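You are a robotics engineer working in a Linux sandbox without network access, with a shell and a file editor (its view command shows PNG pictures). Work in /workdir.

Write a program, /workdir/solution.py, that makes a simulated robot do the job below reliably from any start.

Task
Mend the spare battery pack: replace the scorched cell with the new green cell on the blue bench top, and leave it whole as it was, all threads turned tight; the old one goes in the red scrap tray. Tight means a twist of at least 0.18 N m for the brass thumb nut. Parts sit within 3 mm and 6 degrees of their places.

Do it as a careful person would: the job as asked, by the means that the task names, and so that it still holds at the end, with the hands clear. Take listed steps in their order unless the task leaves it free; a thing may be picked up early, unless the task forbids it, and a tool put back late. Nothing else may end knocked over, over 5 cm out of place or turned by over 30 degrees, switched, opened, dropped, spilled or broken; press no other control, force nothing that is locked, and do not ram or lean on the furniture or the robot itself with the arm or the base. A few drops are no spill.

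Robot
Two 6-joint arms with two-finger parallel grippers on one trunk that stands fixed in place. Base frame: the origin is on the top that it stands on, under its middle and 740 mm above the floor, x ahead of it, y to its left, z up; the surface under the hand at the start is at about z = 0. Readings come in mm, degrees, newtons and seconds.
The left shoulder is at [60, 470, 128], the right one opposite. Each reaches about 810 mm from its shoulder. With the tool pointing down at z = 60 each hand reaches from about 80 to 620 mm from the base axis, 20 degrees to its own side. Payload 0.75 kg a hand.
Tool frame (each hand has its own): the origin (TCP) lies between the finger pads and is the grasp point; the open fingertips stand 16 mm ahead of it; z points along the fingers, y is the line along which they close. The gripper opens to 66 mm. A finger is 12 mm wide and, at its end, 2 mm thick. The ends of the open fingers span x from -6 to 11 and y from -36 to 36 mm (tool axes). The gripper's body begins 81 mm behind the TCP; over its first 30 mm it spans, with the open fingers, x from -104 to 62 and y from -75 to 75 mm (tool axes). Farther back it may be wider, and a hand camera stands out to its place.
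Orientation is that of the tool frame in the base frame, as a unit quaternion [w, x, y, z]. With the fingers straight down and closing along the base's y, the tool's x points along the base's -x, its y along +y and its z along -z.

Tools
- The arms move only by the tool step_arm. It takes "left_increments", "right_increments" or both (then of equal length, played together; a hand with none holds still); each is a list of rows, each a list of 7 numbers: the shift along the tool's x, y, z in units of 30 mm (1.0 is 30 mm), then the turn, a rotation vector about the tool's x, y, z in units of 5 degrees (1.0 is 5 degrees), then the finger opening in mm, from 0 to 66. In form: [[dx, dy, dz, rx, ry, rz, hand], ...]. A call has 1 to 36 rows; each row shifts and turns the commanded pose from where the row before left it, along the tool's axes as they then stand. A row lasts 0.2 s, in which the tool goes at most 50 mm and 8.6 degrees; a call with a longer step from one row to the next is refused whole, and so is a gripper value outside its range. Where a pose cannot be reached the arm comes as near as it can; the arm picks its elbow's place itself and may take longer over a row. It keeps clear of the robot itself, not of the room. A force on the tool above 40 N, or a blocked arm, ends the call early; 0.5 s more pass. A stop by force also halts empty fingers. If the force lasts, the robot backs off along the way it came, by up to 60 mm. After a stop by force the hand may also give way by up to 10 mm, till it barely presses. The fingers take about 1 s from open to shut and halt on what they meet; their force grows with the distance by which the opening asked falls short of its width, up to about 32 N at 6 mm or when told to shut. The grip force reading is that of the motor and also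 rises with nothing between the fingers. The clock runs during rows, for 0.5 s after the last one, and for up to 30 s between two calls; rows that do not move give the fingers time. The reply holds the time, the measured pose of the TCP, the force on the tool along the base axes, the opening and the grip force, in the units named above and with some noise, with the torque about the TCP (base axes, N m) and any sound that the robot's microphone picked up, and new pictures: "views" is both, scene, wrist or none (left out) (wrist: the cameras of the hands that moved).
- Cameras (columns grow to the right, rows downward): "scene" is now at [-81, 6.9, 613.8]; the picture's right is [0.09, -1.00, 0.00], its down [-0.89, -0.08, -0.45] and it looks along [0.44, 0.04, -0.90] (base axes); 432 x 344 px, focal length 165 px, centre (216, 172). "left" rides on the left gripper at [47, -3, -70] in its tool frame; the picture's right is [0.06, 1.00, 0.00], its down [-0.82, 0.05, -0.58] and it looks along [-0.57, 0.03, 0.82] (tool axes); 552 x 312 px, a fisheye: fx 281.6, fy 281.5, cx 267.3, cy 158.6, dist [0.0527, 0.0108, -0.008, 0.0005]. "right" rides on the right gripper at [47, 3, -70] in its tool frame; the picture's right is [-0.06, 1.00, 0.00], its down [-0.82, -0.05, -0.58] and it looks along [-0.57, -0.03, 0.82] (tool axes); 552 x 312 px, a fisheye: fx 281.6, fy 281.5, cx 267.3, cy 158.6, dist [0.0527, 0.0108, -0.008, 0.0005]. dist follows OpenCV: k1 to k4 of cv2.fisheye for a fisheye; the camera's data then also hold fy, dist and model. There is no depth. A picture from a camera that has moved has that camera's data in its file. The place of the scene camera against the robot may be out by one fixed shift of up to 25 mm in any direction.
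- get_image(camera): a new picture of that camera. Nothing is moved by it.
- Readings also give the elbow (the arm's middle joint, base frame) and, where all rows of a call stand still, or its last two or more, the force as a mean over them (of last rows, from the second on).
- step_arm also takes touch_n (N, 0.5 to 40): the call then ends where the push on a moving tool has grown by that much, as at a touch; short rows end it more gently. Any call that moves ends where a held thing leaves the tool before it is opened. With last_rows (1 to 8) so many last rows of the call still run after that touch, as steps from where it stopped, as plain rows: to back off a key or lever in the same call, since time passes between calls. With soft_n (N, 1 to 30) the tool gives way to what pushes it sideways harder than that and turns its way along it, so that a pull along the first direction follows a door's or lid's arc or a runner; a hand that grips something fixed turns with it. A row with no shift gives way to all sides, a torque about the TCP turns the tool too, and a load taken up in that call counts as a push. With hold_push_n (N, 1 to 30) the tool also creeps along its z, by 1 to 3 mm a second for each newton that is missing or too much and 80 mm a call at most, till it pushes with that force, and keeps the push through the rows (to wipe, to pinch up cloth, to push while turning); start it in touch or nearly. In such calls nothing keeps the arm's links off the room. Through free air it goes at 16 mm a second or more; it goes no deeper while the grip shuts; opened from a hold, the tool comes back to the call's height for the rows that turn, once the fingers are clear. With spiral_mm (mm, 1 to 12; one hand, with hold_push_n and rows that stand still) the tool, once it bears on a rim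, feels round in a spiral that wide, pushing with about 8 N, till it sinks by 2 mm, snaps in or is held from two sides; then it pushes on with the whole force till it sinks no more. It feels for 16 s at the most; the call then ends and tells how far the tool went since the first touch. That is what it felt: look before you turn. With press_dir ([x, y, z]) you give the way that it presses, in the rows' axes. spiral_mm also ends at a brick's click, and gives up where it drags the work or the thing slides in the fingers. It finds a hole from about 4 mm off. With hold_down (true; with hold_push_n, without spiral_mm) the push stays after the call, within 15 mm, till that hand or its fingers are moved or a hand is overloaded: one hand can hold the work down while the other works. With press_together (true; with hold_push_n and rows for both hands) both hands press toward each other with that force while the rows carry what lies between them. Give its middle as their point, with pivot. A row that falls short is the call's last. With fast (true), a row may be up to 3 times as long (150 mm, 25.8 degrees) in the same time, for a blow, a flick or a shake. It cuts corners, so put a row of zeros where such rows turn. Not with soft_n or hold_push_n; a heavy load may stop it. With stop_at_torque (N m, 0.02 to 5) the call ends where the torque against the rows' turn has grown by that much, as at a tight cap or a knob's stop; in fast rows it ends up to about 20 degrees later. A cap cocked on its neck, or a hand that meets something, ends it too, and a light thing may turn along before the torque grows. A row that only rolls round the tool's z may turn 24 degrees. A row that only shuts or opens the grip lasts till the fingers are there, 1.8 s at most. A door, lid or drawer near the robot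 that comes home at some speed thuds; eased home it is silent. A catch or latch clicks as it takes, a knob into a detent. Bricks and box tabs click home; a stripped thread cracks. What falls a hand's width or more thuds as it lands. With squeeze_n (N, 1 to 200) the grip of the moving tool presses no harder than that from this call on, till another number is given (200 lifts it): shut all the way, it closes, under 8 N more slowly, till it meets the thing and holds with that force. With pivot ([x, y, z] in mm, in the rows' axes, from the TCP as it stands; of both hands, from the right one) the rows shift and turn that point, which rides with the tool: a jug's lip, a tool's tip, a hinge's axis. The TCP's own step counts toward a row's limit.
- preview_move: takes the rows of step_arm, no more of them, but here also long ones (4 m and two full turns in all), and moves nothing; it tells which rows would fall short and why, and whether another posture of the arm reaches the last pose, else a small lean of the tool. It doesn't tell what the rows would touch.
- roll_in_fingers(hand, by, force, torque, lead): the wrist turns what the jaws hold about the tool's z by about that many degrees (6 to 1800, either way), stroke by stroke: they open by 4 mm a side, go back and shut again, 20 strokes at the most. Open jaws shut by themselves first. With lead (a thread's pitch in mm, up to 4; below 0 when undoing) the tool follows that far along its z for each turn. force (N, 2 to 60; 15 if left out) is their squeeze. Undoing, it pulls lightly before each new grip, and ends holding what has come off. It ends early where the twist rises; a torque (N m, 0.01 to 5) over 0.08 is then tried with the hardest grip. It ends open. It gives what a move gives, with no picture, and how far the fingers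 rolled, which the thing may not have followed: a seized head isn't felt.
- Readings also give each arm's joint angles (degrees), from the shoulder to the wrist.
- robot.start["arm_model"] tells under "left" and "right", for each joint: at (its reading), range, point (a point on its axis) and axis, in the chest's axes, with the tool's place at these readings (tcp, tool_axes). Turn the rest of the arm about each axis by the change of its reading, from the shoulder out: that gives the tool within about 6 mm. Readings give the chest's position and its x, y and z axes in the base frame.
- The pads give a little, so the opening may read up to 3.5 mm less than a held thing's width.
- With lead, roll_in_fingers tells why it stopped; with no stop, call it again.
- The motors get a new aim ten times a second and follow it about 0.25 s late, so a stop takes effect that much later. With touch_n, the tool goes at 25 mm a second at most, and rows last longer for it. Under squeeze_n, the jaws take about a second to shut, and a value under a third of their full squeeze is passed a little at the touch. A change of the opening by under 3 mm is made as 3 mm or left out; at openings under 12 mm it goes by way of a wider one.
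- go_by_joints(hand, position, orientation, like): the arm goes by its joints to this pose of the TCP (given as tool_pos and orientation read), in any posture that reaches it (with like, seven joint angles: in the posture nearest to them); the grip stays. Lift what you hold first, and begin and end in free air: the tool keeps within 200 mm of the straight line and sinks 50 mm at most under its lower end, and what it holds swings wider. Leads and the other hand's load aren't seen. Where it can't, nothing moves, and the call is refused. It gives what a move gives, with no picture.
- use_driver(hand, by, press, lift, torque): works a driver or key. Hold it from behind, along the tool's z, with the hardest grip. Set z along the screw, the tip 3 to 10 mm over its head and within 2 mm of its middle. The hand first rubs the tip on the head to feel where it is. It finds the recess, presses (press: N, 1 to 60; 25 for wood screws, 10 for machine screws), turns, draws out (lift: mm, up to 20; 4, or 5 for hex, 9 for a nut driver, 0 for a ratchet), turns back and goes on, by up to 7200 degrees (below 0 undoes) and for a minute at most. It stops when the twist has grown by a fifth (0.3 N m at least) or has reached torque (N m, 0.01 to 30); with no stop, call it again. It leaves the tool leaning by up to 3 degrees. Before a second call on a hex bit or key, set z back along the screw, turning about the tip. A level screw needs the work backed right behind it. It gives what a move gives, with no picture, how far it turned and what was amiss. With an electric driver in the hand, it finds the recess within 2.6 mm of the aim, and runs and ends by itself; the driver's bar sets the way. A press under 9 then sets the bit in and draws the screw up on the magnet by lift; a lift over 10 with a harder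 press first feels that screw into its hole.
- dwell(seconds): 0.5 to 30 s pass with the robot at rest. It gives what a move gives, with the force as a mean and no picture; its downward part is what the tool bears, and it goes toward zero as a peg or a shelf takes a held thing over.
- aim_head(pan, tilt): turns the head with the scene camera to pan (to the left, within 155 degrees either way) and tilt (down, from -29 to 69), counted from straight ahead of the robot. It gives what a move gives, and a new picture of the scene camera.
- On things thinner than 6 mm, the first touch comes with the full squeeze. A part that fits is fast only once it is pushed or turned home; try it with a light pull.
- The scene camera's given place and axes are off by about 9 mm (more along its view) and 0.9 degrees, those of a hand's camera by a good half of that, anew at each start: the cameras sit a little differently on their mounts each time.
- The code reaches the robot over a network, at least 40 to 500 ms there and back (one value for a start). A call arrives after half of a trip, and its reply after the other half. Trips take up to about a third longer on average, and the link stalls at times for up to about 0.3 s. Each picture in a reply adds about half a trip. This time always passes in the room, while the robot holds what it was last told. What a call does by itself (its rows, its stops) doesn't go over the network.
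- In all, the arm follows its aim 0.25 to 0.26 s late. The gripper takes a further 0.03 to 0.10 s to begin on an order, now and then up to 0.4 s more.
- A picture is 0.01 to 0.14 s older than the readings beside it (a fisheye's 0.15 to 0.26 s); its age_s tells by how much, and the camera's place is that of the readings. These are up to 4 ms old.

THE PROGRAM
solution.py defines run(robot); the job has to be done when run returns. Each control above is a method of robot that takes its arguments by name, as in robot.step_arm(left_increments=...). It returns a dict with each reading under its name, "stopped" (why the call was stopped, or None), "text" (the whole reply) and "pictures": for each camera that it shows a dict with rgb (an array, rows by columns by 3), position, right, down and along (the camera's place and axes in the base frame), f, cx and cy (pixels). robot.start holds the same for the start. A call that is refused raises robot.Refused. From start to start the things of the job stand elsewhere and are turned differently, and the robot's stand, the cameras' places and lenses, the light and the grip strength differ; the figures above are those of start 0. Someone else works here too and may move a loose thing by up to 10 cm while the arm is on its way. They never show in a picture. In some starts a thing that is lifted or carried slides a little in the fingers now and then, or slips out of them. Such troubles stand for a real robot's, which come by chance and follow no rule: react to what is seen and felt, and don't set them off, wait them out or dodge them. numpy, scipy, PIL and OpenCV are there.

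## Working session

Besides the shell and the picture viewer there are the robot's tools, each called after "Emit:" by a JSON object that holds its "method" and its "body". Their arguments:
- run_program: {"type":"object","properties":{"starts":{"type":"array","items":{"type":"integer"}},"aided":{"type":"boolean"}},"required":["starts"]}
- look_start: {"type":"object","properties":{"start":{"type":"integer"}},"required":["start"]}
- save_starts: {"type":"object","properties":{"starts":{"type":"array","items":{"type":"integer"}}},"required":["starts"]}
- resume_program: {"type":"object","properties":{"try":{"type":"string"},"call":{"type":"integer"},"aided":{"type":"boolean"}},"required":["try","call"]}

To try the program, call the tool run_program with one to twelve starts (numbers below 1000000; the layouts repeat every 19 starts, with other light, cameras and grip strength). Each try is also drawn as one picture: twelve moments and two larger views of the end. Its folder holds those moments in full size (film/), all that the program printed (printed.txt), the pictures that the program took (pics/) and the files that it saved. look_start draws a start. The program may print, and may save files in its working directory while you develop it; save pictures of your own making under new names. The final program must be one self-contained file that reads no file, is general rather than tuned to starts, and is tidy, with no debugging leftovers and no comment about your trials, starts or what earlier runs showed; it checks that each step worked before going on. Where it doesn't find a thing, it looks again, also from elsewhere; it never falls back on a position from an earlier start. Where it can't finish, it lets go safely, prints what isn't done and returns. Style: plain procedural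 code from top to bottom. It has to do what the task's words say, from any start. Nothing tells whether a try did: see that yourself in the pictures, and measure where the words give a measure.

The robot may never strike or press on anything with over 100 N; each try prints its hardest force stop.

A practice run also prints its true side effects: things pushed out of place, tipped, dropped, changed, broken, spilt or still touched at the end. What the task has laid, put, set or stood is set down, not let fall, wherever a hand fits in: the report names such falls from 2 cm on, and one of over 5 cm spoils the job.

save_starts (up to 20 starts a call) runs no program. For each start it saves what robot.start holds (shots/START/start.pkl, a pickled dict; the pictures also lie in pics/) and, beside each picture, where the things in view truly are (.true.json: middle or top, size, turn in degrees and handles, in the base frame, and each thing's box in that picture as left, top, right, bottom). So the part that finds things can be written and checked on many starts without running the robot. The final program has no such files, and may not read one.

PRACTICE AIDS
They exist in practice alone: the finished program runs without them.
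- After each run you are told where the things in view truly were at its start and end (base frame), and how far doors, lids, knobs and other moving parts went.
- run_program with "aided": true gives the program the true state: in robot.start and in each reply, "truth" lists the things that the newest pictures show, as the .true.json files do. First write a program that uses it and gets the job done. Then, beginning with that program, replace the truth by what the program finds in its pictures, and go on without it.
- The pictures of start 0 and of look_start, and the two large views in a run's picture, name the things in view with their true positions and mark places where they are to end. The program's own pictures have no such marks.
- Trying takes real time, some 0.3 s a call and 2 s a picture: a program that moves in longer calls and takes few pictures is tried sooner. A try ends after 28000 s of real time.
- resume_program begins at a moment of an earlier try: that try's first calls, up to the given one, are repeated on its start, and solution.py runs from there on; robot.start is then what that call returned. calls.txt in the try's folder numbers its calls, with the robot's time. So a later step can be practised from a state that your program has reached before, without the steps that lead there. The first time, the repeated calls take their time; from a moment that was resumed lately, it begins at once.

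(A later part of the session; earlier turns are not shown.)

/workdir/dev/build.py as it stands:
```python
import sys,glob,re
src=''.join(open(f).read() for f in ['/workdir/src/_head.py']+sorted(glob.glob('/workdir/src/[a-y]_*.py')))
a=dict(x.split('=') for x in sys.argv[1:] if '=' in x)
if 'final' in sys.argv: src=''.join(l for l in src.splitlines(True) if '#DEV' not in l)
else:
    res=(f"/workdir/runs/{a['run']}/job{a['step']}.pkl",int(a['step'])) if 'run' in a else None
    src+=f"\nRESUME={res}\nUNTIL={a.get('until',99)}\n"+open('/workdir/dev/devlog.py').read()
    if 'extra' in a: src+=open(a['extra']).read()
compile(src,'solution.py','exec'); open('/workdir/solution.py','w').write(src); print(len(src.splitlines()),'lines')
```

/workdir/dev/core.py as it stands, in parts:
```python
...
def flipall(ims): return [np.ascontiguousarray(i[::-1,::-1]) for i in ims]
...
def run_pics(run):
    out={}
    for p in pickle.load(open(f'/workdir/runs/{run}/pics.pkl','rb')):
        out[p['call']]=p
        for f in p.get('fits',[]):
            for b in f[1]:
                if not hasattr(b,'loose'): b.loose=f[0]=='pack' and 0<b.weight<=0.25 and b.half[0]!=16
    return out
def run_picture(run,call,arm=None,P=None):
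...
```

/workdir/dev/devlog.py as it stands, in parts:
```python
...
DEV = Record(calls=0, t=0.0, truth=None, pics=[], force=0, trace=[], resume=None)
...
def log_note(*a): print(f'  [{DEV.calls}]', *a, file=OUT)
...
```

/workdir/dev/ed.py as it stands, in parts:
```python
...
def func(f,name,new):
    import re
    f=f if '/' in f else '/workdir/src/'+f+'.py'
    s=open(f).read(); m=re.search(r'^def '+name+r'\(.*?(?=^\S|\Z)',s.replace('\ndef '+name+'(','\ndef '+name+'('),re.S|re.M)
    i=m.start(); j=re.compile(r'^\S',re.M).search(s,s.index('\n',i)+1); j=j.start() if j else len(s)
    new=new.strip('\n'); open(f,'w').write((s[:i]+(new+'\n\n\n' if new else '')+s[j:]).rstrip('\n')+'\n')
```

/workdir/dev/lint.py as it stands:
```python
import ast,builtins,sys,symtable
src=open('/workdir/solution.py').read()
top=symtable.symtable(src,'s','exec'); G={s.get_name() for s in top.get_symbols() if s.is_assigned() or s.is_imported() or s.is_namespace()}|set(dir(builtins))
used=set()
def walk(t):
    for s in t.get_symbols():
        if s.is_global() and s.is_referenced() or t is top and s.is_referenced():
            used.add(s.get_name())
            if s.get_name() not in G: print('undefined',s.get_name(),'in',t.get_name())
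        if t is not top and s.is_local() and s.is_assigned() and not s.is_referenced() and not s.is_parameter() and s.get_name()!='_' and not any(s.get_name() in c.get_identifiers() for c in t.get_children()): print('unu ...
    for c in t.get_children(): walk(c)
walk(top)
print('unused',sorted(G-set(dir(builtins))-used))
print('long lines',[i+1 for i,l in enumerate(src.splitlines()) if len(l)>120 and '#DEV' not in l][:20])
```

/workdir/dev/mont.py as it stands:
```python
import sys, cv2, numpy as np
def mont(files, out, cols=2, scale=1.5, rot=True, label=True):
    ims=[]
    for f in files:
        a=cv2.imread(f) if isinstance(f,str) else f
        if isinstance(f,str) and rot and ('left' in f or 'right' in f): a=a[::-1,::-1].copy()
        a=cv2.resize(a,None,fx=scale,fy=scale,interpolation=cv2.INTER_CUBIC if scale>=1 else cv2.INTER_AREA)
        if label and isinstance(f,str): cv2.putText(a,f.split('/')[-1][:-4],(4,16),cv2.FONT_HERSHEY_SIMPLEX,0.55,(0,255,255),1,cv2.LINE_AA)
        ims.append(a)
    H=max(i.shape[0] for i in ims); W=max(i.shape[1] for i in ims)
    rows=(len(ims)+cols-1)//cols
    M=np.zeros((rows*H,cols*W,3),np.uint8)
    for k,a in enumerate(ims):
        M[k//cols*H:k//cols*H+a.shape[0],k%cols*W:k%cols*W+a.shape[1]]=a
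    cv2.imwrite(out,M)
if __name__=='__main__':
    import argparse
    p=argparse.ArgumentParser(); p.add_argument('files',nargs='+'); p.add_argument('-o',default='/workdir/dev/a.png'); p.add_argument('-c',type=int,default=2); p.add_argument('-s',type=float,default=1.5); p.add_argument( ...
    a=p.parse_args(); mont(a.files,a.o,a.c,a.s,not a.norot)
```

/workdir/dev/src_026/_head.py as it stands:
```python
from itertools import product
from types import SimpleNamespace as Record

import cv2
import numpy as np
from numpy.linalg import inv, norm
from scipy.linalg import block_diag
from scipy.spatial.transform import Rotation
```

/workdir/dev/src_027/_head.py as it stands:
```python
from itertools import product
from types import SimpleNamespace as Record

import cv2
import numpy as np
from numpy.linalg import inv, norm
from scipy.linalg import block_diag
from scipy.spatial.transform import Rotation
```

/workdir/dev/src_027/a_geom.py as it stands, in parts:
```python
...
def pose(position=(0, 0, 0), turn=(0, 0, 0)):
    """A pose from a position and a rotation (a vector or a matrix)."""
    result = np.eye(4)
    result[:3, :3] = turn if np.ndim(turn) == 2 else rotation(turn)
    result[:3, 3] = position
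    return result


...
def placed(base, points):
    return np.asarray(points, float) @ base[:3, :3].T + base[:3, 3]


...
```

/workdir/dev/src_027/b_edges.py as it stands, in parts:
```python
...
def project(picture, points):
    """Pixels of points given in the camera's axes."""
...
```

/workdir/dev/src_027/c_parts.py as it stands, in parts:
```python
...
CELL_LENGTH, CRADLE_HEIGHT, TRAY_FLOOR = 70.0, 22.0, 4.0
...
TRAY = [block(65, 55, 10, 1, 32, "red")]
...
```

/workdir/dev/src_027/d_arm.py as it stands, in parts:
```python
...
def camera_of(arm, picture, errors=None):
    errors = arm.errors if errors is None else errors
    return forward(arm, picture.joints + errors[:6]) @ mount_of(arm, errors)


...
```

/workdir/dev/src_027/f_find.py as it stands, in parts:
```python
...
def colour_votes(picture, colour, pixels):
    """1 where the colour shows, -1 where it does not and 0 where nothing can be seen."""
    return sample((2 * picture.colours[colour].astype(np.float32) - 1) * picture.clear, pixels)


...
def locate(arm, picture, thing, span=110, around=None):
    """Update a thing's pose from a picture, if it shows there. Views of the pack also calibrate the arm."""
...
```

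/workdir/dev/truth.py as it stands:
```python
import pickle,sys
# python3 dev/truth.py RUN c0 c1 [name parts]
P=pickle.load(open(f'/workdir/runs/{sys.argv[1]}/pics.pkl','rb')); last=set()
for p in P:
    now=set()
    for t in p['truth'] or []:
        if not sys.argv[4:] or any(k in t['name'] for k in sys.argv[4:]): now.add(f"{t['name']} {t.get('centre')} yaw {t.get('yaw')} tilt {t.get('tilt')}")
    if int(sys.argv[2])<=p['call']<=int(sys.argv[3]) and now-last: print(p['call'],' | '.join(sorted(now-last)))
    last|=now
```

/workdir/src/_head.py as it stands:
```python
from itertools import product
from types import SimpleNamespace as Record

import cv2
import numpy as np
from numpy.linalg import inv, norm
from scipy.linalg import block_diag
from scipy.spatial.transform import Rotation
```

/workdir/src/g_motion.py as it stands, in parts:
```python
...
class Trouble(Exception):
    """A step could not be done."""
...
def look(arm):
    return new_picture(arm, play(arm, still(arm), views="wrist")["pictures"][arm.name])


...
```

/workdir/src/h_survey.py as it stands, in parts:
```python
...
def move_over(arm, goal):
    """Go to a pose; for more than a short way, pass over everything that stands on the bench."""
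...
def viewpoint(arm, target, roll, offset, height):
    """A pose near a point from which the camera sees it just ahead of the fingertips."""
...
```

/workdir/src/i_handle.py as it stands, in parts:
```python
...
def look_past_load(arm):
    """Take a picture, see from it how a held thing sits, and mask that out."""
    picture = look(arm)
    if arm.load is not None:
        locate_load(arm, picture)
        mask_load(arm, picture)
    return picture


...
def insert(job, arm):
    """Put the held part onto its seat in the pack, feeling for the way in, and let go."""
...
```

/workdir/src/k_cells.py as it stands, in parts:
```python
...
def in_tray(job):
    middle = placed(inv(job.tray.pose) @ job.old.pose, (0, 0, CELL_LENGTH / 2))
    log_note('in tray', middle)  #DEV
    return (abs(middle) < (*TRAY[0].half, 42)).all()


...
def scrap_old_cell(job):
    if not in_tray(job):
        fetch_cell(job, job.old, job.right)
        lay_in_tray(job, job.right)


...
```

```bash
cd /workdir && cat > dev/t71.py <<'E'
import sys; exec(open('/workdir/dev/core.py').read())
ims=[]
COL=dict(blue=(255,128,0),yellow=(0,255,255),green=(0,255,0),red=(0,0,255),brown=(0,80,160),grey=(200,200,200),dark=(70,0,70))
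for run,c in (('026_start27',282),('026_start28',298),('026_start33',287),('026_start34',277),('027_start114',275),('027_start21',306)):
    arm,pic=run_picture(run,c)
    im=np.zeros(pic.rgb.shape,np.uint8)
    for k,v in COL.items(): im[pic.colours[k]]=v
    ims+=flipall([pic.lens['rgb'][...,::-1],im])
mont(ims,'/workdir/dev/a.png',4,0.8)
E
python3 dev/t71.py
```

```text
(no output)
```

View /workdir/dev/a.png

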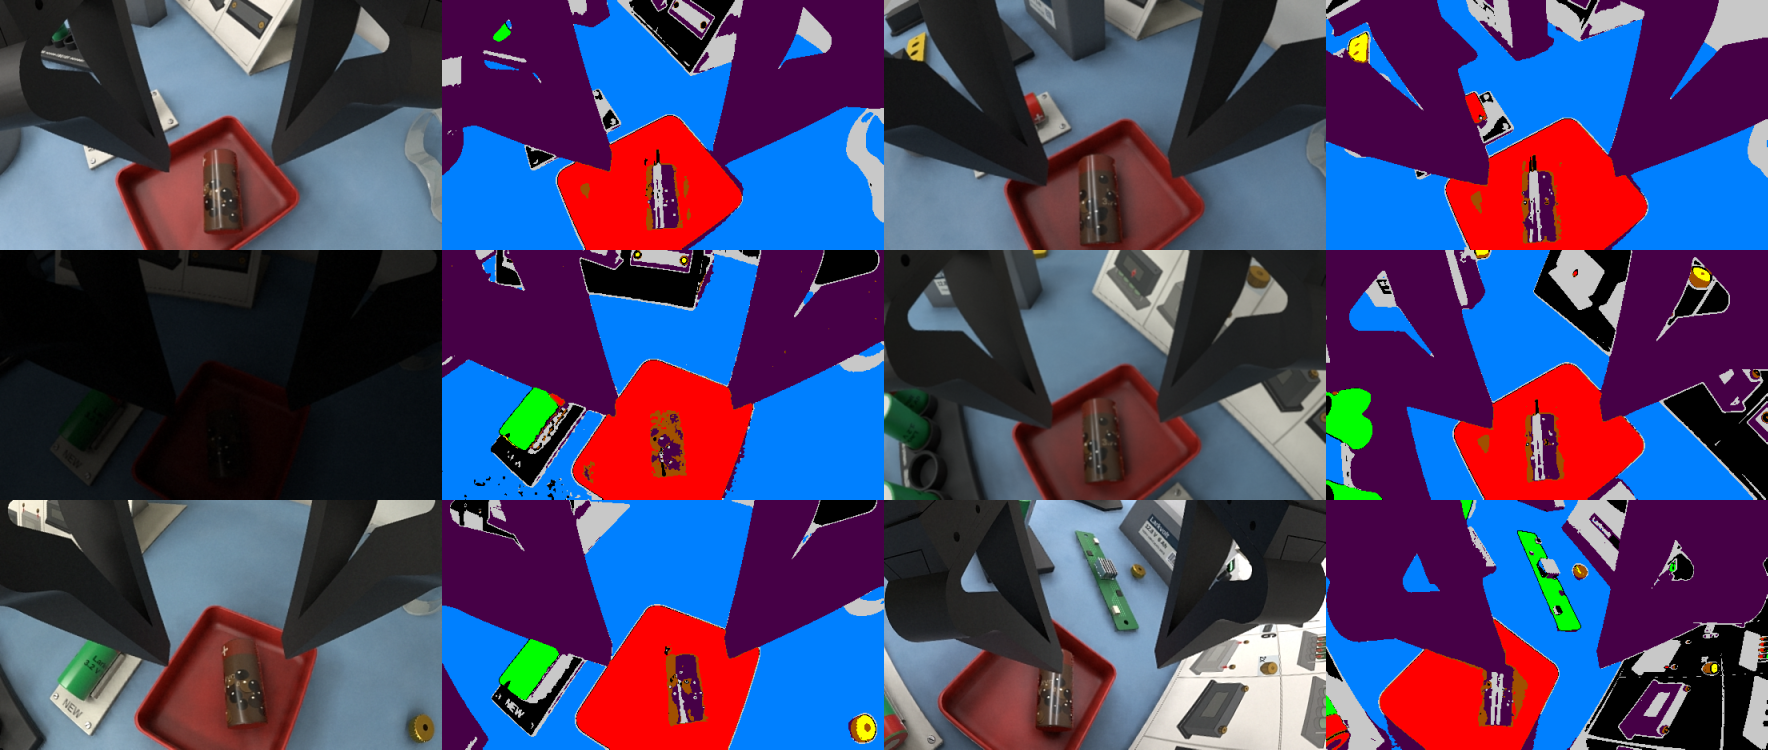

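```bash
cd /workdir && python3 - <<'E'
import sys; sys.path.insert(0,'/workdir/dev'); from ed import *
func('k_cells','in_tray','''
def over_tray(job):
    middle = placed(inv(job.tray.pose) @ job.old.pose, (0, 0, CELL_LENGTH / 2))
    return (abs(middle) < (*TRAY[0].half, 42)).all()


def shows_in_tray(arm, tray):
    """Does a picture show a patch as large as half a cell in the red of the tray?"""
    inside = np.mgrid[-52:53:2, -42:43:2, 20:21].reshape(3, -1).T
    for roll in (None, 40, -50):
        if roll:
            move_over(arm, viewpoint(arm, tray.pose[:3, 3], roll, (-30, 0), 200))
        picture = look(arm)
        if locate(arm, picture, tray):
            pixels = project(picture, placed(inv(camera_of(arm, picture)) @ tray.pose, inside))
            log_note('patch', 4 * (colour_votes(picture, "red", pixels) < -0.5).sum())  #DEV
            if 4 * (colour_votes(picture, "red", pixels) < -0.5).sum() > 800:
                return True
    return False
''')
sub('k_cells','''    picture = look(arm)
    if locate(arm, picture, tray, 40) and locate(arm, picture, cell, 40) and not in_tray(job):
        raise Trouble("the old cell is not in the scrap tray")
''','''    if not shows_in_tray(arm, tray):
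        arm.lost = cell
        raise Trouble("the old cell does not show in the scrap tray")
''')
sub('k_cells','if not in_tray(job):','if not over_tray(job):')
E
cat > dev/t72.py <<'E'
import sys; exec(open('/workdir/dev/core.py').read())
inside = np.mgrid[-52:53:2, -42:43:2, 20:21].reshape(3, -1).T
for d in sorted(glob.glob('/workdir/runs/02[67]_*')):
    run=d.split('/')[-1]; P=run_pics(run); out=[]
    for c,p in P.items():
        for name,shape,rel,prior in p.get('fits',[]):
            if name=='scrap tray' and rel is not None:
                arm,pic=run_picture(run,c,P=P)
                out.append((c,'held' if p['load'] else '',int(4*(colour_votes(pic,'red',project(pic,placed(rel,inside)))<-0.5).sum())))
    print(run,[o for o in out if not o[1]],flush=True)
E
python3 dev/t72.py
```

```text
026_start21 [(238, '', 0), (240, '', 0), (285, '', 1868)]
026_start22 [(235, '', 0), (237, '', 0), (279, '', 1800)]
026_start23 [(233, '', 0), (235, '', 0), (279, '', 1656)]
026_start24 [(260, '', 0), (262, '', 0), (304, '', 1892)]
026_start26 [(233, '', 4), (235, '', 0), (280, '', 2892)]
026_start27 [(237, '', 0), (239, '', 0), (282, '', 1876)]
026_start28 [(252, '', 12), (254, '', 0), (298, '', 1888)]
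026_start31 [(323, '', 0), (325, '', 0), (368, '', 1748)]
026_start33 [(233, '', 0), (235, '', 0), (287, '', 1444)]
026_start34 [(233, '', 0), (235, '', 0), (277, '', 1900)]
026_start35 [(233, '', 0), (235, '', 0), (278, '', 1732)]
026_start37 [(257, '', 0), (259, '', 0), (302, '', 1724)]
027_start114 [(231, '', 0), (233, '', 0), (275, '', 1728)]
027_start115 [(232, '', 0), (234, '', 0), (286, '', 1744)]
027_start120 [(235, '', 0), (237, '', 0), (279, '', 1852)]
027_start123 [(255, '', 0), (257, '', 0), (300, '', 1788)]
027_start124 [(234, '', 0), (236, '', 0), (291, '', 1868)]
027_start125 [(232, '', 0), (234, '', 0), (286, '', 1708)]
027_start126 [(322, '', 24), (324, '', 0), (366, '', 1856)]
027_start127 [(232, '', 0), (234, '', 0), (276, '', 1756)]
027_start130 [(245, '', 0), (247, '', 0), (290, '', 2372)]
027_start131 [(236, '', 0), (238, '', 0), (280, '', 1740)]
027_start21 [(263, '', 0), (265, '', 0), (306, '', 1936)]
027_start27 [(234, '', 0), (236, '', 0), (287, '', 1756)]
```

```bash
cd /workdir && python3 - <<'E'
import sys; sys.path.insert(0,'/workdir/dev'); from ed import *
sub('_head','from itertools import product','''"""Mend the spare battery pack: swap its scorched cell for the new one and put it together again.

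The two thumb nuts, the hood, the board and the spacer come off and wait on the bench. The scorched cell goes
into the scrap tray and the new one into its slot, the right way up. Then all goes back and the nuts are turned tight.
Things are found by fitting their outlines to the hand cameras' pictures, which also calibrates the arms.
"""
from itertools import product''')
sub('k_cells','''            log_note('patch', 4 * (colour_votes(picture, "red", pixels) < -0.5).sum())  #DEV
''','''            log_note('patch', 4 * (colour_votes(picture, "red", pixels) < -0.5).sum())  #DEV
''')
E
python3 dev/build.py && python3 dev/lint.py
```

```text
1859 lines
unused local along in visible_edges
unused local brightness in calibrate_mount
unused local score in search
unused local loose in locate_load
unused local plan in footprint
unused local vacant in dress_pack
unused ['RESUME', 'os']
long lines [1815, 1821, 1822, 1824, 1827, 1829, 1830, 1841, 1853, 1859]
```

Emit:
{"method": "run_program", "body": {"starts": [116,117,118,119,121,122,128,129,132,130,142,145], "aided": true}}

```text
start 116: the program ran to its end; ended at 1222 s after 596 calls; force stops 0; side effects: none; picture: runs/028_start116/film.png
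truly, at the start (base frame, mm): battery pack base middle [140.0, 156.0, 63.0], turned -15.0 degrees; green cell middle [302.0, -79.0, 22.0], turned -90.0 degrees; battery pack hood middle [140.0, 156.0, 65.0], turned -15.0 degrees; brass thumb nut middle [51.0, 181.0, 124.0], turned -15.0 degrees; brass thumb nut middle [228.0, 132.0, 124.0], turned -15.0 degrees; scrap top [375.0, 38.0, 4.0], turned 11.0 degrees; safety goggles middle [610.0, -370.0, 37.0], turned -115.0 degrees
truly, at the end (base frame, mm): battery pack base middle [140.0, 157.0, 63.0], turned -15.0 degrees; battery pack hood middle [140.0, 157.0, 65.0], turned -15.0 degrees; brass thumb nut middle [51.0, 182.0, 124.0], turned -85.0 degrees; brass thumb nut middle [229.0, 133.0, 124.0], turned -28.0 degrees; scorched cell middle [380.0, 49.0, 20.0], turned 41.0 degrees; scrap top [374.0, 39.0, 4.0], turned 11.0 degrees; bench meter range knob middle [474.0, 529.0, 50.0], turned to 0.0 degrees (shut 0.0, open 180.0); safety goggles middle [610.0, -370.0, 37.0], turned -115.0 degrees; bench meter middle [595.0, 600.0, 45.0], turned -85.0 degrees; battery leaflet middle [578.0, 187.0, 133.0], turned -91.0 degrees
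truly, parts that move: bench meter range knob turns from 0 (shut) to 180 (open) degrees: 0 at the start, 0 to 0 on the way, 0 at the end
0:0 1:38 2:99 3:158 4:181 5:203 6:227 7:235 8:277 9:339 10:368 11:399 12:434 13:514 The pack is mended.
end call 596 t 1221.7

start 117: the program ran to its end; ended at 1289 s after 625 calls; force stops 0; side effects: none; picture: runs/028_start117/film.png
truly, at the start (base frame, mm): battery pack base middle [155.0, 118.0, 63.0], turned -86.0 degrees; green cell middle [202.0, -79.0, 22.0], turned -90.0 degrees; battery pack hood middle [155.0, 118.0, 65.0], turned -86.0 degrees; brass thumb nut middle [149.0, 209.0, 124.0], turned -86.0 degrees; brass thumb nut middle [161.0, 26.0, 124.0], turned -86.0 degrees; scrap top [240.0, -205.0, 4.0], turned -90.0 degrees; bench meter range knob middle [374.0, 529.0, 50.0], turned to 0.0 degrees (shut 0.0, open 180.0); battery leaflet middle [394.0, 236.0, 133.0], turned -104.0 degrees; bench meter middle [495.0, 600.0, 45.0], turned -85.0 degrees; safety goggles middle [510.0, -370.0, 37.0], turned -115.0 degrees; red scrap tray middle [240.0, -205.0, 16.0], turned -90.0 degrees
truly, at the end (base frame, mm): battery pack base middle [154.0, 118.0, 63.0], turned -86.0 degrees; battery pack hood middle [153.0, 119.0, 65.0], turned -87.0 degrees; brass thumb nut middle [148.0, 210.0, 124.0], turned -158.0 degrees; brass thumb nut middle [160.0, 27.0, 124.0], turned 21.0 degrees; scorched cell middle [241.0, -203.0, 20.0], turned -30.0 degrees; scrap top [240.0, -205.0, 4.0], turned -90.0 degrees; bench meter range knob middle [374.0, 529.0, 50.0], turned to 0.0 degrees (shut 0.0, open 180.0); battery leaflet middle [394.0, 236.0, 133.0], turned -104.0 degrees; safety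 goggles middle [510.0, -370.0, 37.0], turned -115.0 degrees; bench meter middle [495.0, 600.0, 45.0], turned -85.0 degrees; red scrap tray middle [240.0, -205.0, 16.0], turned -90.0 degrees
truly, parts that move: bench meter range knob turns from 0 (shut) to 180 (open) degrees: 0 at the start, 0 to 0 on the way, 0 at the end
0:0 1:38 2:98 3:158 4:181 5:203 6:227 7:235 8:277 9:335 10:362 11:389 12:422 13:499 The pack is mended.
end call 625 t 1289.0

start 118: the program ran to its end; ended at 1380 s after 651 calls; force stops 0; side effects: none; picture: runs/028_start118/film.png
truly, at the start (base frame, mm): battery pack base middle [207.0, 92.0, 63.0], turned -51.0 degrees; green cell middle [252.0, -179.0, 22.0], turned -90.0 degrees; battery pack hood middle [207.0, 92.0, 65.0], turned -51.0 degrees; brass thumb nut middle [149.0, 164.0, 124.0], turned -51.0 degrees; brass thumb nut middle [264.0, 21.0, 124.0], turned -51.0 degrees; scrap top [290.0, -305.0, 4.0], turned -90.0 degrees; bench meter range knob middle [424.0, 429.0, 50.0], turned to 0.0 degrees (shut 0.0, open 180.0); battery leaflet middle [546.0, 68.0, 133.0], turned -85.0 degrees; red scrap tray middle [290.0, -305.0, 16.0], turned -90.0 degrees; bench meter middle [546.0, 500.0, 45.0], turned -85.0 degrees
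truly, at the end (base frame, mm): battery pack base middle [207.0, 93.0, 63.0], turned -51.0 degrees; battery pack hood middle [206.0, 94.0, 65.0], turned -51.0 degrees; brass thumb nut middle [149.0, 165.0, 124.0], turned -141.0 degrees; brass thumb nut middle [264.0, 21.0, 124.0], turned -140.0 degrees; scorched cell middle [293.0, -300.0, 20.0], turned -60.0 degrees; scrap top [289.0, -302.0, 4.0], turned -90.0 degrees; bench meter range knob middle [424.0, 429.0, 50.0], turned to 0.0 degrees (shut 0.0, open 180.0); red scrap tray middle [289.0, -302.0, 16.0], turned -90.0 degrees; safety goggles middle [560.0, -470.0, 37.0], turned -115.0 degrees; bench meter middle [546.0, 500.0, 45.0], turned -85.0 degrees
truly, parts that move: bench meter range knob turns from 0 (shut) to 180 (open) degrees: 0 at the start, 0 to 0 on the way, 0 at the end
0:0 1:38 2:98 3:159 4:182 5:204 6:228 7:236 8:279 9:335 10:364 11:393 12:433 13:514 The pack is mended.
end call 651 t 1379.6

start 119: the program ran to its end; ended at 1226 s after 621 calls; force stops 0; side effects: none; picture: runs/028_start119/film.png
truly, at the start (base frame, mm): battery pack base middle [178.0, 106.0, 63.0], turned -117.0 degrees; green cell middle [152.0, -129.0, 22.0], turned -90.0 degrees; battery pack hood middle [178.0, 106.0, 65.0], turned -117.0 degrees; brass thumb nut middle [220.0, 188.0, 124.0], turned -117.0 degrees; brass thumb nut middle [136.0, 24.0, 124.0], turned -117.0 degrees; scrap top [144.0, -219.0, 4.0], turned 89.0 degrees; safety goggles middle [460.0, -420.0, 37.0], turned -115.0 degrees; bench meter range knob middle [324.0, 479.0, 50.0], turned to 0.0 degrees (shut 0.0, open 180.0); bench meter middle [445.0, 550.0, 45.0], turned -85.0 degrees; red scrap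 tray middle [144.0, -219.0, 16.0], turned 89.0 degrees
truly, at the end (base frame, mm): battery pack base middle [176.0, 107.0, 63.0], turned -118.0 degrees; battery pack hood middle [176.0, 106.0, 65.0], turned -118.0 degrees; brass thumb nut middle [219.0, 188.0, 124.0], turned 173.0 degrees; brass thumb nut middle [134.0, 25.0, 124.0], turned 11.0 degrees; scorched cell middle [136.0, -219.0, 20.0], turned 0.0 degrees; scrap top [150.0, -220.0, 4.0], turned 90.0 degrees; bench meter range knob middle [324.0, 479.0, 50.0], turned to 0.0 degrees (shut 0.0, open 180.0); safety goggles middle [460.0, -420.0, 37.0], turned -115.0 degrees; bench meter middle [445.0, 550.0, 45.0], turned -85.0 degrees; red scrap tray middle [150.0, -220.0, 16.0], turned 90.0 degrees; battery leaflet middle [427.0, -74.0, 133.0], turned -95.0 degrees
truly, parts that move: bench meter range knob turns from 0 (shut) to 180 (open) degrees: 0 at the start, 0 to 0 on the way, 0 at the end
0:0 1:38 2:113 3:173 4:196 5:218 6:244 7:252 8:294 9:352 10:381 11:410 12:444 13:535 The pack is mended.
end call 621 t 1226.4

start 121: the program ran to its end; ended at 1298 s after 627 calls; force stops 0; side effects: none; picture: runs/028_start121/film.png
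truly, at the start (base frame, mm): battery pack base middle [211.0, 180.0, 63.0], turned -132.0 degrees; green cell middle [152.0, -129.0, 22.0], turned -90.0 degrees; battery pack hood middle [211.0, 180.0, 65.0], turned -132.0 degrees; brass thumb nut middle [272.0, 249.0, 124.0], turned -132.0 degrees; brass thumb nut middle [150.0, 111.0, 124.0], turned -132.0 degrees; scrap top [190.0, -255.0, 4.0], turned -90.0 degrees; bench meter range knob middle [324.0, 479.0, 50.0], turned to 0.0 degrees (shut 0.0, open 180.0); safety goggles middle [460.0, -420.0, 37.0], turned -115.0 degrees; bench meter middle [445.0, 550.0, 45.0], turned -85.0 degrees; battery leaflet middle [457.0, 19.0, 133.0], turned -87.0 degrees; red scrap tray middle [190.0, -255.0, 16.0], turned -90.0 degrees
truly, at the end (base frame, mm): battery pack base middle [209.0, 181.0, 63.0], turned -132.0 degrees; battery pack hood middle [209.0, 180.0, 65.0], turned -132.0 degrees; brass thumb nut middle [147.0, 113.0, 124.0], turned 179.0 degrees; brass thumb nut middle [270.0, 250.0, 124.0], turned 120.0 degrees; scorched cell middle [194.0, -254.0, 20.0], turned -29.0 degrees; scrap top [190.0, -255.0, 4.0], turned -90.0 degrees; bench meter range knob middle [324.0, 479.0, 50.0], turned to 0.0 degrees (shut 0.0, open 180.0); safety goggles middle [460.0, -420.0, 37.0], turned -115.0 degrees; bench meter middle [445.0, 550.0, 45.0], turned -85.0 degrees; red scrap tray middle [190.0, -255.0, 16.0], turned -90.0 degrees
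truly, parts that move: bench meter range knob turns from 0 (shut) to 180 (open) degrees: 0 at the start, 0 to 0 on the way, 0 at the end
0:0 1:38 2:98 3:157 4:180 5:203 6:227 7:235 8:277 9:330 10:357 11:384 12:417 13:540 The pack is mended.
end call 627 t 1297.5

start 122: the program ran to its end; ended at 1451 s after 616 calls; force stops 0; side effects: none; picture: runs/028_start122/film.png
truly, at the start (base frame, mm): battery pack base middle [156.0, 162.0, 63.0], turned -53.0 degrees; green cell middle [202.0, -79.0, 22.0], turned -90.0 degrees; battery pack hood middle [156.0, 162.0, 65.0], turned -53.0 degrees; brass thumb nut middle [101.0, 236.0, 124.0], turned -53.0 degrees; brass thumb nut middle [211.0, 88.0, 124.0], turned -53.0 degrees; scrap top [240.0, -205.0, 4.0], turned -90.0 degrees; bench meter range knob middle [374.0, 529.0, 50.0], turned to 0.0 degrees (shut 0.0, open 180.0); safety goggles middle [510.0, -370.0, 37.0], turned -115.0 degrees; bench meter middle [495.0, 600.0, 45.0], turned -85.0 degrees; battery leaflet middle [482.0, 114.0, 133.0], turned -94.0 degrees; red scrap tray middle [240.0, -205.0, 16.0], turned -90.0 degrees
truly, at the end (base frame, mm): battery pack base middle [157.0, 163.0, 63.0], turned -53.0 degrees; battery pack hood middle [156.0, 164.0, 65.0], turned -53.0 degrees; brass thumb nut middle [101.0, 237.0, 124.0], turned -174.0 degrees; brass thumb nut middle [212.0, 89.0, 124.0], turned -109.0 degrees; scorched cell middle [248.0, -205.0, 20.0], turned -30.0 degrees; scrap top [244.0, -205.0, 4.0], turned -90.0 degrees; bench meter range knob middle [374.0, 529.0, 50.0], turned to 0.0 degrees (shut 0.0, open 180.0); safety goggles middle [510.0, -370.0, 37.0], turned -115.0 degrees; bench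 meter middle [495.0, 600.0, 45.0], turned -85.0 degrees; red scrap tray middle [244.0, -205.0, 16.0], turned -90.0 degrees; battery leaflet middle [482.0, 114.0, 133.0], turned -94.0 degrees
truly, parts that move: bench meter range knob turns from 0 (shut) to 180 (open) degrees: 0 at the start, 0 to 0 on the way, 0 at the end
0:0 1:38 2:99 3:159 4:182 5:207 6:231 7:239 8:281 9:336 10:365 11:393 12:427 Trying again: the left arm is held up on its way.
13:527 The pack is mended.
end call 616 t 1451.2

start 128: the program ran to its end; ended at 1432 s after 703 calls; force stops 0; side effects: none; picture: runs/028_start128/film.png
truly, at the start (base frame, mm): battery pack base middle [269.0, 181.0, 63.0], turned -25.0 degrees; green cell middle [302.0, -79.0, 22.0], turned -90.0 degrees; battery pack hood middle [269.0, 181.0, 65.0], turned -25.0 degrees; brass thumb nut middle [185.0, 220.0, 124.0], turned -25.0 degrees; brass thumb nut middle [352.0, 143.0, 124.0], turned -25.0 degrees; scrap top [340.0, -205.0, 4.0], turned -90.0 degrees; bench meter range knob middle [474.0, 529.0, 50.0], turned to 0.0 degrees (shut 0.0, open 180.0); red scrap tray middle [340.0, -205.0, 16.0], turned -90.0 degrees; safety goggles middle [610.0, -370.0, 37.0], turned -115.0 degrees; bench meter middle [595.0, 600.0, 45.0], turned -85.0 degrees
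truly, at the end (base frame, mm): battery pack base middle [270.0, 184.0, 63.0], turned -25.0 degrees; battery pack hood middle [269.0, 184.0, 65.0], turned -25.0 degrees; brass thumb nut middle [187.0, 223.0, 124.0], turned -92.0 degrees; brass thumb nut middle [353.0, 144.0, 124.0], turned -159.0 degrees; scorched cell middle [344.0, -203.0, 20.0], turned -60.0 degrees; scrap top [339.0, -202.0, 4.0], turned -90.0 degrees; bench meter range knob middle [474.0, 529.0, 50.0], turned to 0.0 degrees (shut 0.0, open 180.0); red scrap tray middle [339.0, -202.0, 16.0], turned -90.0 degrees; safety goggles middle [610.0, -370.0, 37.0], turned -115.0 degrees; bench meter middle [595.0, 600.0, 45.0], turned -85.0 degrees
truly, parts that move: bench meter range knob turns from 0 (shut) to 180 (open) degrees: 0 at the start, 0 to 0 on the way, 0 at the end
0:0 1:38 2:97 Trying again: the nut slipped out of the left hand.
Trying again: the nut slipped out of the left hand.
3:215 4:238 5:260 6:284 7:292 8:335 9:391 10:420 Trying again: the board slipped out of the left hand.
11:469 12:502 13:580 The pack is mended.
end call 703 t 1432.0

start 129: the program ran to its end; ended at 1489 s after 612 calls; force stops 0; side effects: none; picture: runs/028_start129/film.png
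truly, at the start (base frame, mm): battery pack base middle [163.0, 1.0, 63.0], turned -96.0 degrees; green cell middle [302.0, -179.0, 22.0], turned -90.0 degrees; battery pack hood middle [163.0, 1.0, 65.0], turned -96.0 degrees; brass thumb nut middle [173.0, 93.0, 124.0], turned -96.0 degrees; brass thumb nut middle [154.0, -90.0, 124.0], turned -96.0 degrees; scrap top [323.0, -84.0, 4.0], turned -91.0 degrees; red scrap tray middle [323.0, -84.0, 16.0], turned -91.0 degrees; battery leaflet middle [543.0, -86.0, 133.0], turned -88.0 degrees; bench meter range knob middle [474.0, 429.0, 50.0], turned to 0.0 degrees (shut 0.0, open 180.0)
truly, at the end (base frame, mm): battery pack base middle [163.0, 1.0, 63.0], turned -96.0 degrees; battery pack hood middle [164.0, 2.0, 65.0], turned -96.0 degrees; brass thumb nut middle [173.0, 93.0, 124.0], turned -168.0 degrees; brass thumb nut middle [154.0, -90.0, 124.0], turned 178.0 degrees; scorched cell middle [328.0, -83.0, 20.0], turned -31.0 degrees; scrap top [323.0, -84.0, 4.0], turned -91.0 degrees; bench meter range knob middle [474.0, 429.0, 50.0], turned to 0.0 degrees (shut 0.0, open 180.0); safety goggles middle [610.0, -470.0, 37.0], turned -115.0 degrees; bench meter middle [595.0, 500.0, 45.0], turned -85.0 degrees
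truly, parts that move: bench meter range knob turns from 0 (shut) to 180 (open) degrees: 0 at the start, 0 to 0 on the way, 0 at the end
0:0 1:38 2:97 3:159 4:182 5:204 6:228 7:236 8:278 9:337 10:367 11:394 12:435 13:525 The pack is mended.
end call 612 t 1488.7

start 132: the program ran to its end; ended at 1481 s after 649 calls; force stops 0; side effects: none; picture: runs/028_start132/film.png
truly, at the start (base frame, mm): battery pack base middle [160.0, 133.0, 63.0], turned -120.0 degrees; green cell middle [252.0, -129.0, 22.0], turned -90.0 degrees; battery pack hood middle [160.0, 133.0, 65.0], turned -120.0 degrees; brass thumb nut middle [206.0, 213.0, 124.0], turned -120.0 degrees; brass thumb nut middle [113.0, 54.0, 124.0], turned -120.0 degrees; scrap top [290.0, -255.0, 4.0], turned -90.0 degrees; safety goggles middle [560.0, -420.0, 37.0], turned -115.0 degrees; red scrap tray middle [290.0, -255.0, 16.0], turned -90.0 degrees; bench meter range knob middle [424.0, 479.0, 50.0], turned to 0.0 degrees (shut 0.0, open 180.0)
truly, at the end (base frame, mm): battery pack base middle [158.0, 135.0, 63.0], turned -121.0 degrees; battery pack hood middle [157.0, 133.0, 65.0], turned -121.0 degrees; brass thumb nut middle [205.0, 214.0, 124.0], turned 165.0 degrees; brass thumb nut middle [111.0, 55.0, 124.0], turned -115.0 degrees; scorched cell middle [294.0, -257.0, 20.0], turned -60.0 degrees; scrap top [290.0, -255.0, 4.0], turned -90.0 degrees; bench meter range knob middle [424.0, 479.0, 50.0], turned to 0.0 degrees (shut 0.0, open 180.0); red scrap tray middle [290.0, -255.0, 16.0], turned -90.0 degrees; safety goggles middle [560.0, -420.0, 37.0], turned -115.0 degrees; bench meter middle [545.0, 550.0, 45.0], turned -85.0 degrees
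truly, parts that move: bench meter range knob turns from 0 (shut) to 180 (open) degrees: 0 at the start, 0 to 0 on the way, 0 at the end
0:0 1:38 2:116 3:175 4:198 5:220 6:244 7:252 8:294 9:350 Trying again: the spacer slipped out of the left hand.
10:402 11:429 12:467 13:558 The pack is mended.
end call 649 t 1480.5

start 130: the program ran to its end; ended at 1478 s after 689 calls; force stops 0; side effects: none; picture: runs/028_start130/film.png
truly, at the start (base frame, mm): battery pack base middle [202.0, 102.0, 63.0], turned -80.0 degrees; green cell middle [152.0, -129.0, 22.0], turned -90.0 degrees; battery pack hood middle [202.0, 102.0, 65.0], turned -80.0 degrees; brass thumb nut middle [185.0, 193.0, 124.0], turned -80.0 degrees; brass thumb nut middle [219.0, 12.0, 124.0], turned -80.0 degrees; scrap top [190.0, -255.0, 4.0], turned -90.0 degrees; battery leaflet middle [411.0, 108.0, 133.0], turned -86.0 degrees; bench meter range knob middle [324.0, 479.0, 50.0], turned to 0.0 degrees (shut 0.0, open 180.0); red scrap tray middle [190.0, -255.0, 16.0], turned -90.0 degrees; bench meter middle [446.0, 550.0, 45.0], turned -85.0 degrees
truly, at the end (base frame, mm): battery pack base middle [201.0, 103.0, 63.0], turned -80.0 degrees; battery pack hood middle [200.0, 102.0, 65.0], turned -79.0 degrees; brass thumb nut middle [184.0, 194.0, 124.0], turned 117.0 degrees; brass thumb nut middle [218.0, 13.0, 124.0], turned 178.0 degrees; scorched cell middle [194.0, -254.0, 20.0], turned -30.0 degrees; scrap top [190.0, -255.0, 4.0], turned -90.0 degrees; bench meter range knob middle [324.0, 479.0, 50.0], turned to 0.0 degrees (shut 0.0, open 180.0); safety goggles middle [460.0, -420.0, 37.0], turned -115.0 degrees; bench meter middle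 [446.0, 550.0, 45.0], turned -85.0 degrees; red scrap tray middle [190.0, -255.0, 16.0], turned -90.0 degrees; battery leaflet middle [411.0, 108.0, 133.0], turned -86.0 degrees
truly, parts that move: bench meter range knob turns from 0 (shut) to 180 (open) degrees: 0 at the start, 0 to 0 on the way, 0 at the end
0:0 1:38 2:98 3:158 4:182 5:204 6:228 7:236 8:279 9:332 10:359 11:387 12:424 13:551 The pack is mended.
end call 689 t 1477.9

start 142: the program ran to its end; ended at 1077 s after 381 calls; force stops 0; side effects: none; picture: runs/028_start142/film.png
truly, at the start (base frame, mm): battery pack base middle [111.0, 149.0, 63.0], turned -84.0 degrees; green cell middle [102.0, -79.0, 22.0], turned -90.0 degrees; battery pack hood middle [111.0, 149.0, 65.0], turned -84.0 degrees; brass thumb nut middle [102.0, 241.0, 124.0], turned -84.0 degrees; brass thumb nut middle [121.0, 58.0, 124.0], turned -84.0 degrees; scrap top [140.0, -205.0, 4.0], turned -90.0 degrees; bench meter range knob middle [274.0, 529.0, 50.0], turned to 0.0 degrees (shut 0.0, open 180.0); bench meter middle [395.0, 600.0, 45.0], turned -85.0 degrees; battery leaflet middle [402.0, 197.0, 133.0], turned -87.0 degrees; safety goggles middle [410.0, -370.0, 37.0], turned -115.0 degrees; red scrap tray middle [140.0, -205.0, 16.0], turned -90.0 degrees
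truly, at the end (base frame, mm): battery pack base middle [111.0, 149.0, 63.0], turned -84.0 degrees; green cell middle [105.0, 209.0, 49.0], turned -84.0 degrees; green cell middle [109.0, 169.0, 49.0], turned -84.0 degrees; green cell middle [102.0, -79.0, 22.0], turned -90.0 degrees; green cell middle [118.0, 90.0, 49.0], turned -84.0 degrees; yellow cell spacer middle [111.0, 149.0, 83.0], turned -84.0 degrees; contact board middle [4.0, 195.0, 11.0], turned -89.0 degrees; battery pack hood middle [221.0, 350.0, 51.0], turned -90.0 degrees; brass thumb nut middle [-147.0, 357.0, 8.0], turned -84.0 degrees; scorched cell middle [113.0, 129.0, 49.0], turned -84.0 degrees; scrap top [140.0, -205.0, 4.0], turned -90.0 degrees; bench meter range knob middle [274.0, 529.0, 50.0], turned to 0.0 degrees (shut 0.0, open 180.0); safety goggles middle [410.0, -370.0, 37.0], turned -115.0 degrees; bench meter middle [395.0, 600.0, 45.0], turned -85.0 degrees; battery leaflet middle [402.0, 197.0, 133.0], turned -87.0 degrees; red scrap tray middle [140.0, -205.0, 16.0], turned -90.0 degrees
truly, parts that move: bench meter range knob turns from 0 (shut) to 180 (open) degrees: 0 at the start, 0 to 0 on the way, 0 at the end
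0:0 1:38 2:99 3:178 4:202 Trying again: the board slipped out of the left hand.
Trying again: the board cannot be found.
Trying again: the board cannot be found.
Trying again: the board cannot be found.
Trying again: the board cannot be found.
Stopped: the board cannot be found. Not done: take off the board, take off the spacer, find the scorched cell and the tray, scrap the old cell, fit the new cell, put back the spacer, put back the board, put back the hood, screw on a nut, screw on a nut.
end call 380 t 1076.6

start 145: the program ran to its end; ended at 1671 s after 789 calls; force stops 0; side effects: none; picture: runs/028_start145/film.png
truly, at the start (base frame, mm): battery pack base middle [48.0, 194.0, 63.0], turned -112.0 degrees; green cell middle [102.0, -79.0, 22.0], turned -90.0 degrees; battery pack hood middle [48.0, 194.0, 65.0], turned -112.0 degrees; brass thumb nut middle [82.0, 280.0, 124.0], turned -112.0 degrees; brass thumb nut middle [14.0, 109.0, 124.0], turned -112.0 degrees; scrap top [140.0, -205.0, 4.0], turned -90.0 degrees; bench meter range knob middle [274.0, 529.0, 50.0], turned to 0.0 degrees (shut 0.0, open 180.0); bench meter middle [395.0, 600.0, 45.0], turned -85.0 degrees; safety goggles middle [410.0, -370.0, 37.0], turned -115.0 degrees; red scrap tray middle [140.0, -205.0, 16.0], turned -90.0 degrees; battery leaflet middle [390.0, 28.0, 133.0], turned -96.0 degrees
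truly, at the end (base frame, mm): battery pack base middle [47.0, 196.0, 63.0], turned -112.0 degrees; battery pack hood middle [46.0, 195.0, 65.0], turned -113.0 degrees; brass thumb nut middle [82.0, 281.0, 124.0], turned 167.0 degrees; brass thumb nut middle [12.0, 111.0, 124.0], turned 99.0 degrees; scorched cell middle [148.0, -206.0, 20.0], turned -29.0 degrees; scrap top [144.0, -206.0, 4.0], turned -90.0 degrees; bench meter range knob middle [274.0, 529.0, 50.0], turned to 0.0 degrees (shut 0.0, open 180.0); safety goggles middle [410.0, -370.0, 37.0], turned -115.0 degrees; bench meter middle [395.0, 600.0, 45.0], turned -85.0 degrees; red scrap tray middle [144.0, -206.0, 16.0], turned -90.0 degrees
truly, parts that move: bench meter range knob turns from 0 (shut) to 180 (open) degrees: 0 at the start, 0 to 0 on the way, 0 at the end
0:0 1:38 2:188 3:247 4:270 Trying again: the board slipped out of the left hand.
5:314 6:338 7:346 8:388 9:441 10:470 11:501 12:535 13:708 The pack is mended.
end call 789 t 1670.5
```

```bash
cd /workdir; awk '/== 4/,0' runs/028_start142/log.txt | cut -c1-200 | head -70; python3 dev/truth.py 028_start142 200 260 board
```

```text
== 4 take off the board call 202 t 529.7 cpu 95
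  [205] l pack [117.5 151.    0.1] -84.6 d [ 0.25 -0.14 -0.    0.    0.   -0.03] 0.85/0.87/405t 0.85/0.87/407 0.85/0.86/406 e [ 0.97  0.28 -0.03 -1.6  -2.54  1.08]
  [206] l settle 0 [-0.12  0.89  0.19  0.2   0.04  0.08] F [-0.1, 0.1, 2.9]
  [207] l pack [117.4 150.8   0.1] -84.6 d [-0.19 -0.26 -0.   -0.01  0.01  0.02] 0.81/0.87/390t 0.80/0.87/386 0.80/0.87/385 e [ 0.95  0.26 -0.02 -1.58 -2.54  1.08]
  [209] l settle glide [ 0.06  1.09 -0.67 -0.03  0.05  0.06] F [0.3, 0.0, 2.2]
  [210] l settle 1 [-0.03  0.33 -0.13  0.21  0.08  0.07] F [-0.4, 2.5, -0.2]
  [212] l hold board w 22.9 [-0.11  0.19 -0.48 -0.1   0.14 -0.14] 0.72/0.79/128 0.72/0.79/127 0.71/0.79/127
  [214] l hold board w 22.9 [ 0.56 -0.26 -1.21  0.08  0.5  -0.14] 0.77/0.93/135 0.77/0.93/140 0.77/0.93/138
  [214] spot board [-50. 200.] -90.00000000000001 67.90434496209542 2
  [216] STOP left stopped in row 7 (left hand): the held thing left the tool; the commanded pose is now the measured one [-1.2, -1.9, 0.2]
  [216] TEXT heard: thud
  [216] ! AGAIN the board slipped out of the left hand
  [224] below []
  [226] l NO board 0.42/0.97/62 0.38/0.51/48 0.16/0.94/17
  [226] l NO board 0.42/0.97/62 0.38/0.51/48 0.15/0.94/16
  [228] l NO board 0.45/0.92/66 0.44/0.92/65 0.40/0.93/57
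  [228] l NO board 0.45/0.92/66 0.45/0.92/66 0.18/0.78/20
  [230] l NO board 0.00/0.00/0
  [230] l NO board 0.00/1.00/0 0.00/0.53/0 0.00/0.83/0
  [232] l board [  3.5 198.4   0.7] -89.6 d [  53.22   -0.77 -153.38    0.21    0.46    0.49] 0.54/0.65/96 0.54/0.65/96 0.21/0.47/26
  [234] l NO board 0.40/0.95/69 0.40/0.95/70 0.40/0.96/70
  [236] l board [  3.1 199.2   0.4] -89.1 d [ 0.33  0.66 -0.78 -0.14 -0.37  0.42] 0.62/0.75/93 0.64/0.75/96 0.63/0.75/95
  [238] l NO board 0.38/0.98/64 0.38/0.98/64 0.38/0.98/64
  [240] l board [  4.8 196.8   0.6] -89.5 d [ 2.05 -2.16 -0.14  0.03  0.03 -0.39] 0.97/0.43/69 0.96/0.43/69 0.96/0.42/68
  [242] l NO board 0.38/0.97/66 0.38/0.97/66 0.36/0.54/51
  [244] l NO board 0.00/0.00/0
  [244] l NO board 0.26/-0.19/7 0.24/-0.14/4 0.00/1.00/0
  [246] l NO board 0.50/0.94/97 0.49/0.94/96 0.49/0.94/96
  [246] l NO board 0.50/0.94/97 0.50/0.94/97 0.50/0.94/97
  [248] l NO board 0.00/0.00/0
  [248] l NO board 0.63/0.17/40 0.56/0.87/19 0.51/0.87/17
  [248] ! AGAIN the board cannot be found
  [255] below []
  [257] l NO board 0.41/0.94/64 0.44/0.92/71 0.44/0.55/63
  [257] l NO board 0.41/0.94/64 0.44/0.92/71 0.45/0.55/63
  [259] l NO board 0.42/0.91/63 0.42/0.91/64 0.41/0.94/60
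  [259] l NO board 0.42/0.91/63 0.42/0.91/63 0.42/0.91/63
  [261] l NO board 0.00/0.00/0
  [261] l NO board 0.00/1.00/0 0.00/1.00/0 0.00/0.93/0
  [263] l board [  4.5 198.5   0.7] -89.4 d [-0.04  2.08 -0.55  0.19  0.08  0.03] 0.55/0.68/98 0.55/0.68/99 0.54/0.68/96
  [265] l NO board 0.41/0.96/70 0.41/0.96/72 0.41/0.96/70
  [267] l board [  3.8 199.2   0.6] -89.3 d [ 0.36  0.52 -0.58 -0.04 -0.2   0.17] 0.60/0.79/87 0.60/0.79/87 0.60/0.79/86
  [269] l NO board 0.38/0.96/64 0.33/0.97/54 0.39/0.52/57
  [271] l board [  5.1 196.6   0.5] -89.8 d [ 1.93 -2.42 -0.64 -0.04 -0.19 -0.5 ] 0.97/0.43/70 0.97/0.43/70 0.46/0.32/23
  [273] l NO board 0.39/0.96/66 0.39/0.97/66 0.39/0.97/66
  [275] l NO board 0.00/0.00/0
  [275] l NO board 0.23/-0.18/3 0.00/1.00/0 0.00/1.00/0
  [277] l NO board 0.50/0.93/98 0.49/0.93/96 0.49/0.93/95
  [277] l NO board 0.50/0.93/98 0.49/0.93/97 0.49/0.93/97
  [279] l NO board 0.00/0.00/0
  [279] l NO board 0.59/0.73/23 0.55/0.79/20 0.54/0.38/22
  [279] ! AGAIN the board cannot be found
  [286] below []
  [288] l NO board 0.37/0.94/58 0.37/0.94/59 0.46/0.54/65
  [288] l NO board 0.37/0.94/58 0.37/0.94/59 0.46/0.54/65
  [290] l NO board 0.41/0.91/60 0.41/0.92/61 0.41/0.92/60
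  [290] l NO board 0.41/0.91/60 0.41/0.92/61 0.40/0.91/60
  [292] l NO board 0.00/0.00/0
  [292] l NO board 0.00/1.00/0 0.00/1.00/0 0.00/0.88/0
  [294] l board [  4.7 198.    0.7] -89.5 d [-0.18  1.7  -0.2   0.17  0.18  0.26] 0.52/0.62/91 0.55/0.62/97 0.53/0.62/94
  [296] l NO board 0.39/0.95/65 0.39/0.95/66 0.39/0.95/65
  [298] l board [  3.6 198.3   0.6] -89.3 d [ 0.07  0.13 -0.75 -0.04 -0.3   0.25] 0.62/0.75/89 0.62/0.75/89 0.62/0.76/89
  [300] l NO board 0.37/0.95/62 0.37/0.95/62 0.38/0.53/55
  [302] l board [  4.5 196.4   0.5] -89.6 d [ 1.47 -1.75 -0.49 -0.12 -0.13 -0.32] 0.95/0.41/68 0.95/0.42/68 0.95/0.42/66
  [304] l NO board 0.38/0.97/65 0.38/0.97/66 0.38/0.97/65
  [306] l NO board 0.00/0.00/0
  [306] l NO board 0.32/0.14/8 0.32/-0.14/8 0.00/1.00/0
  [308] l NO board 0.47/0.92/90 0.48/0.92/92 0.47/0.92/90
  [308] l NO board 0.47/0.92/90 0.48/0.92/92 0.47/0.92/90
  [310] l NO board 0.00/0.00/0
212 contact board [112.0, 149.0, 96.0] yaw -84.0 tilt 0
214 contact board [112.0, 148.0, 160.0] yaw -84.0 tilt 0
220 contact board [4.0, 195.0, 11.0] yaw -89.0 tilt 180
```

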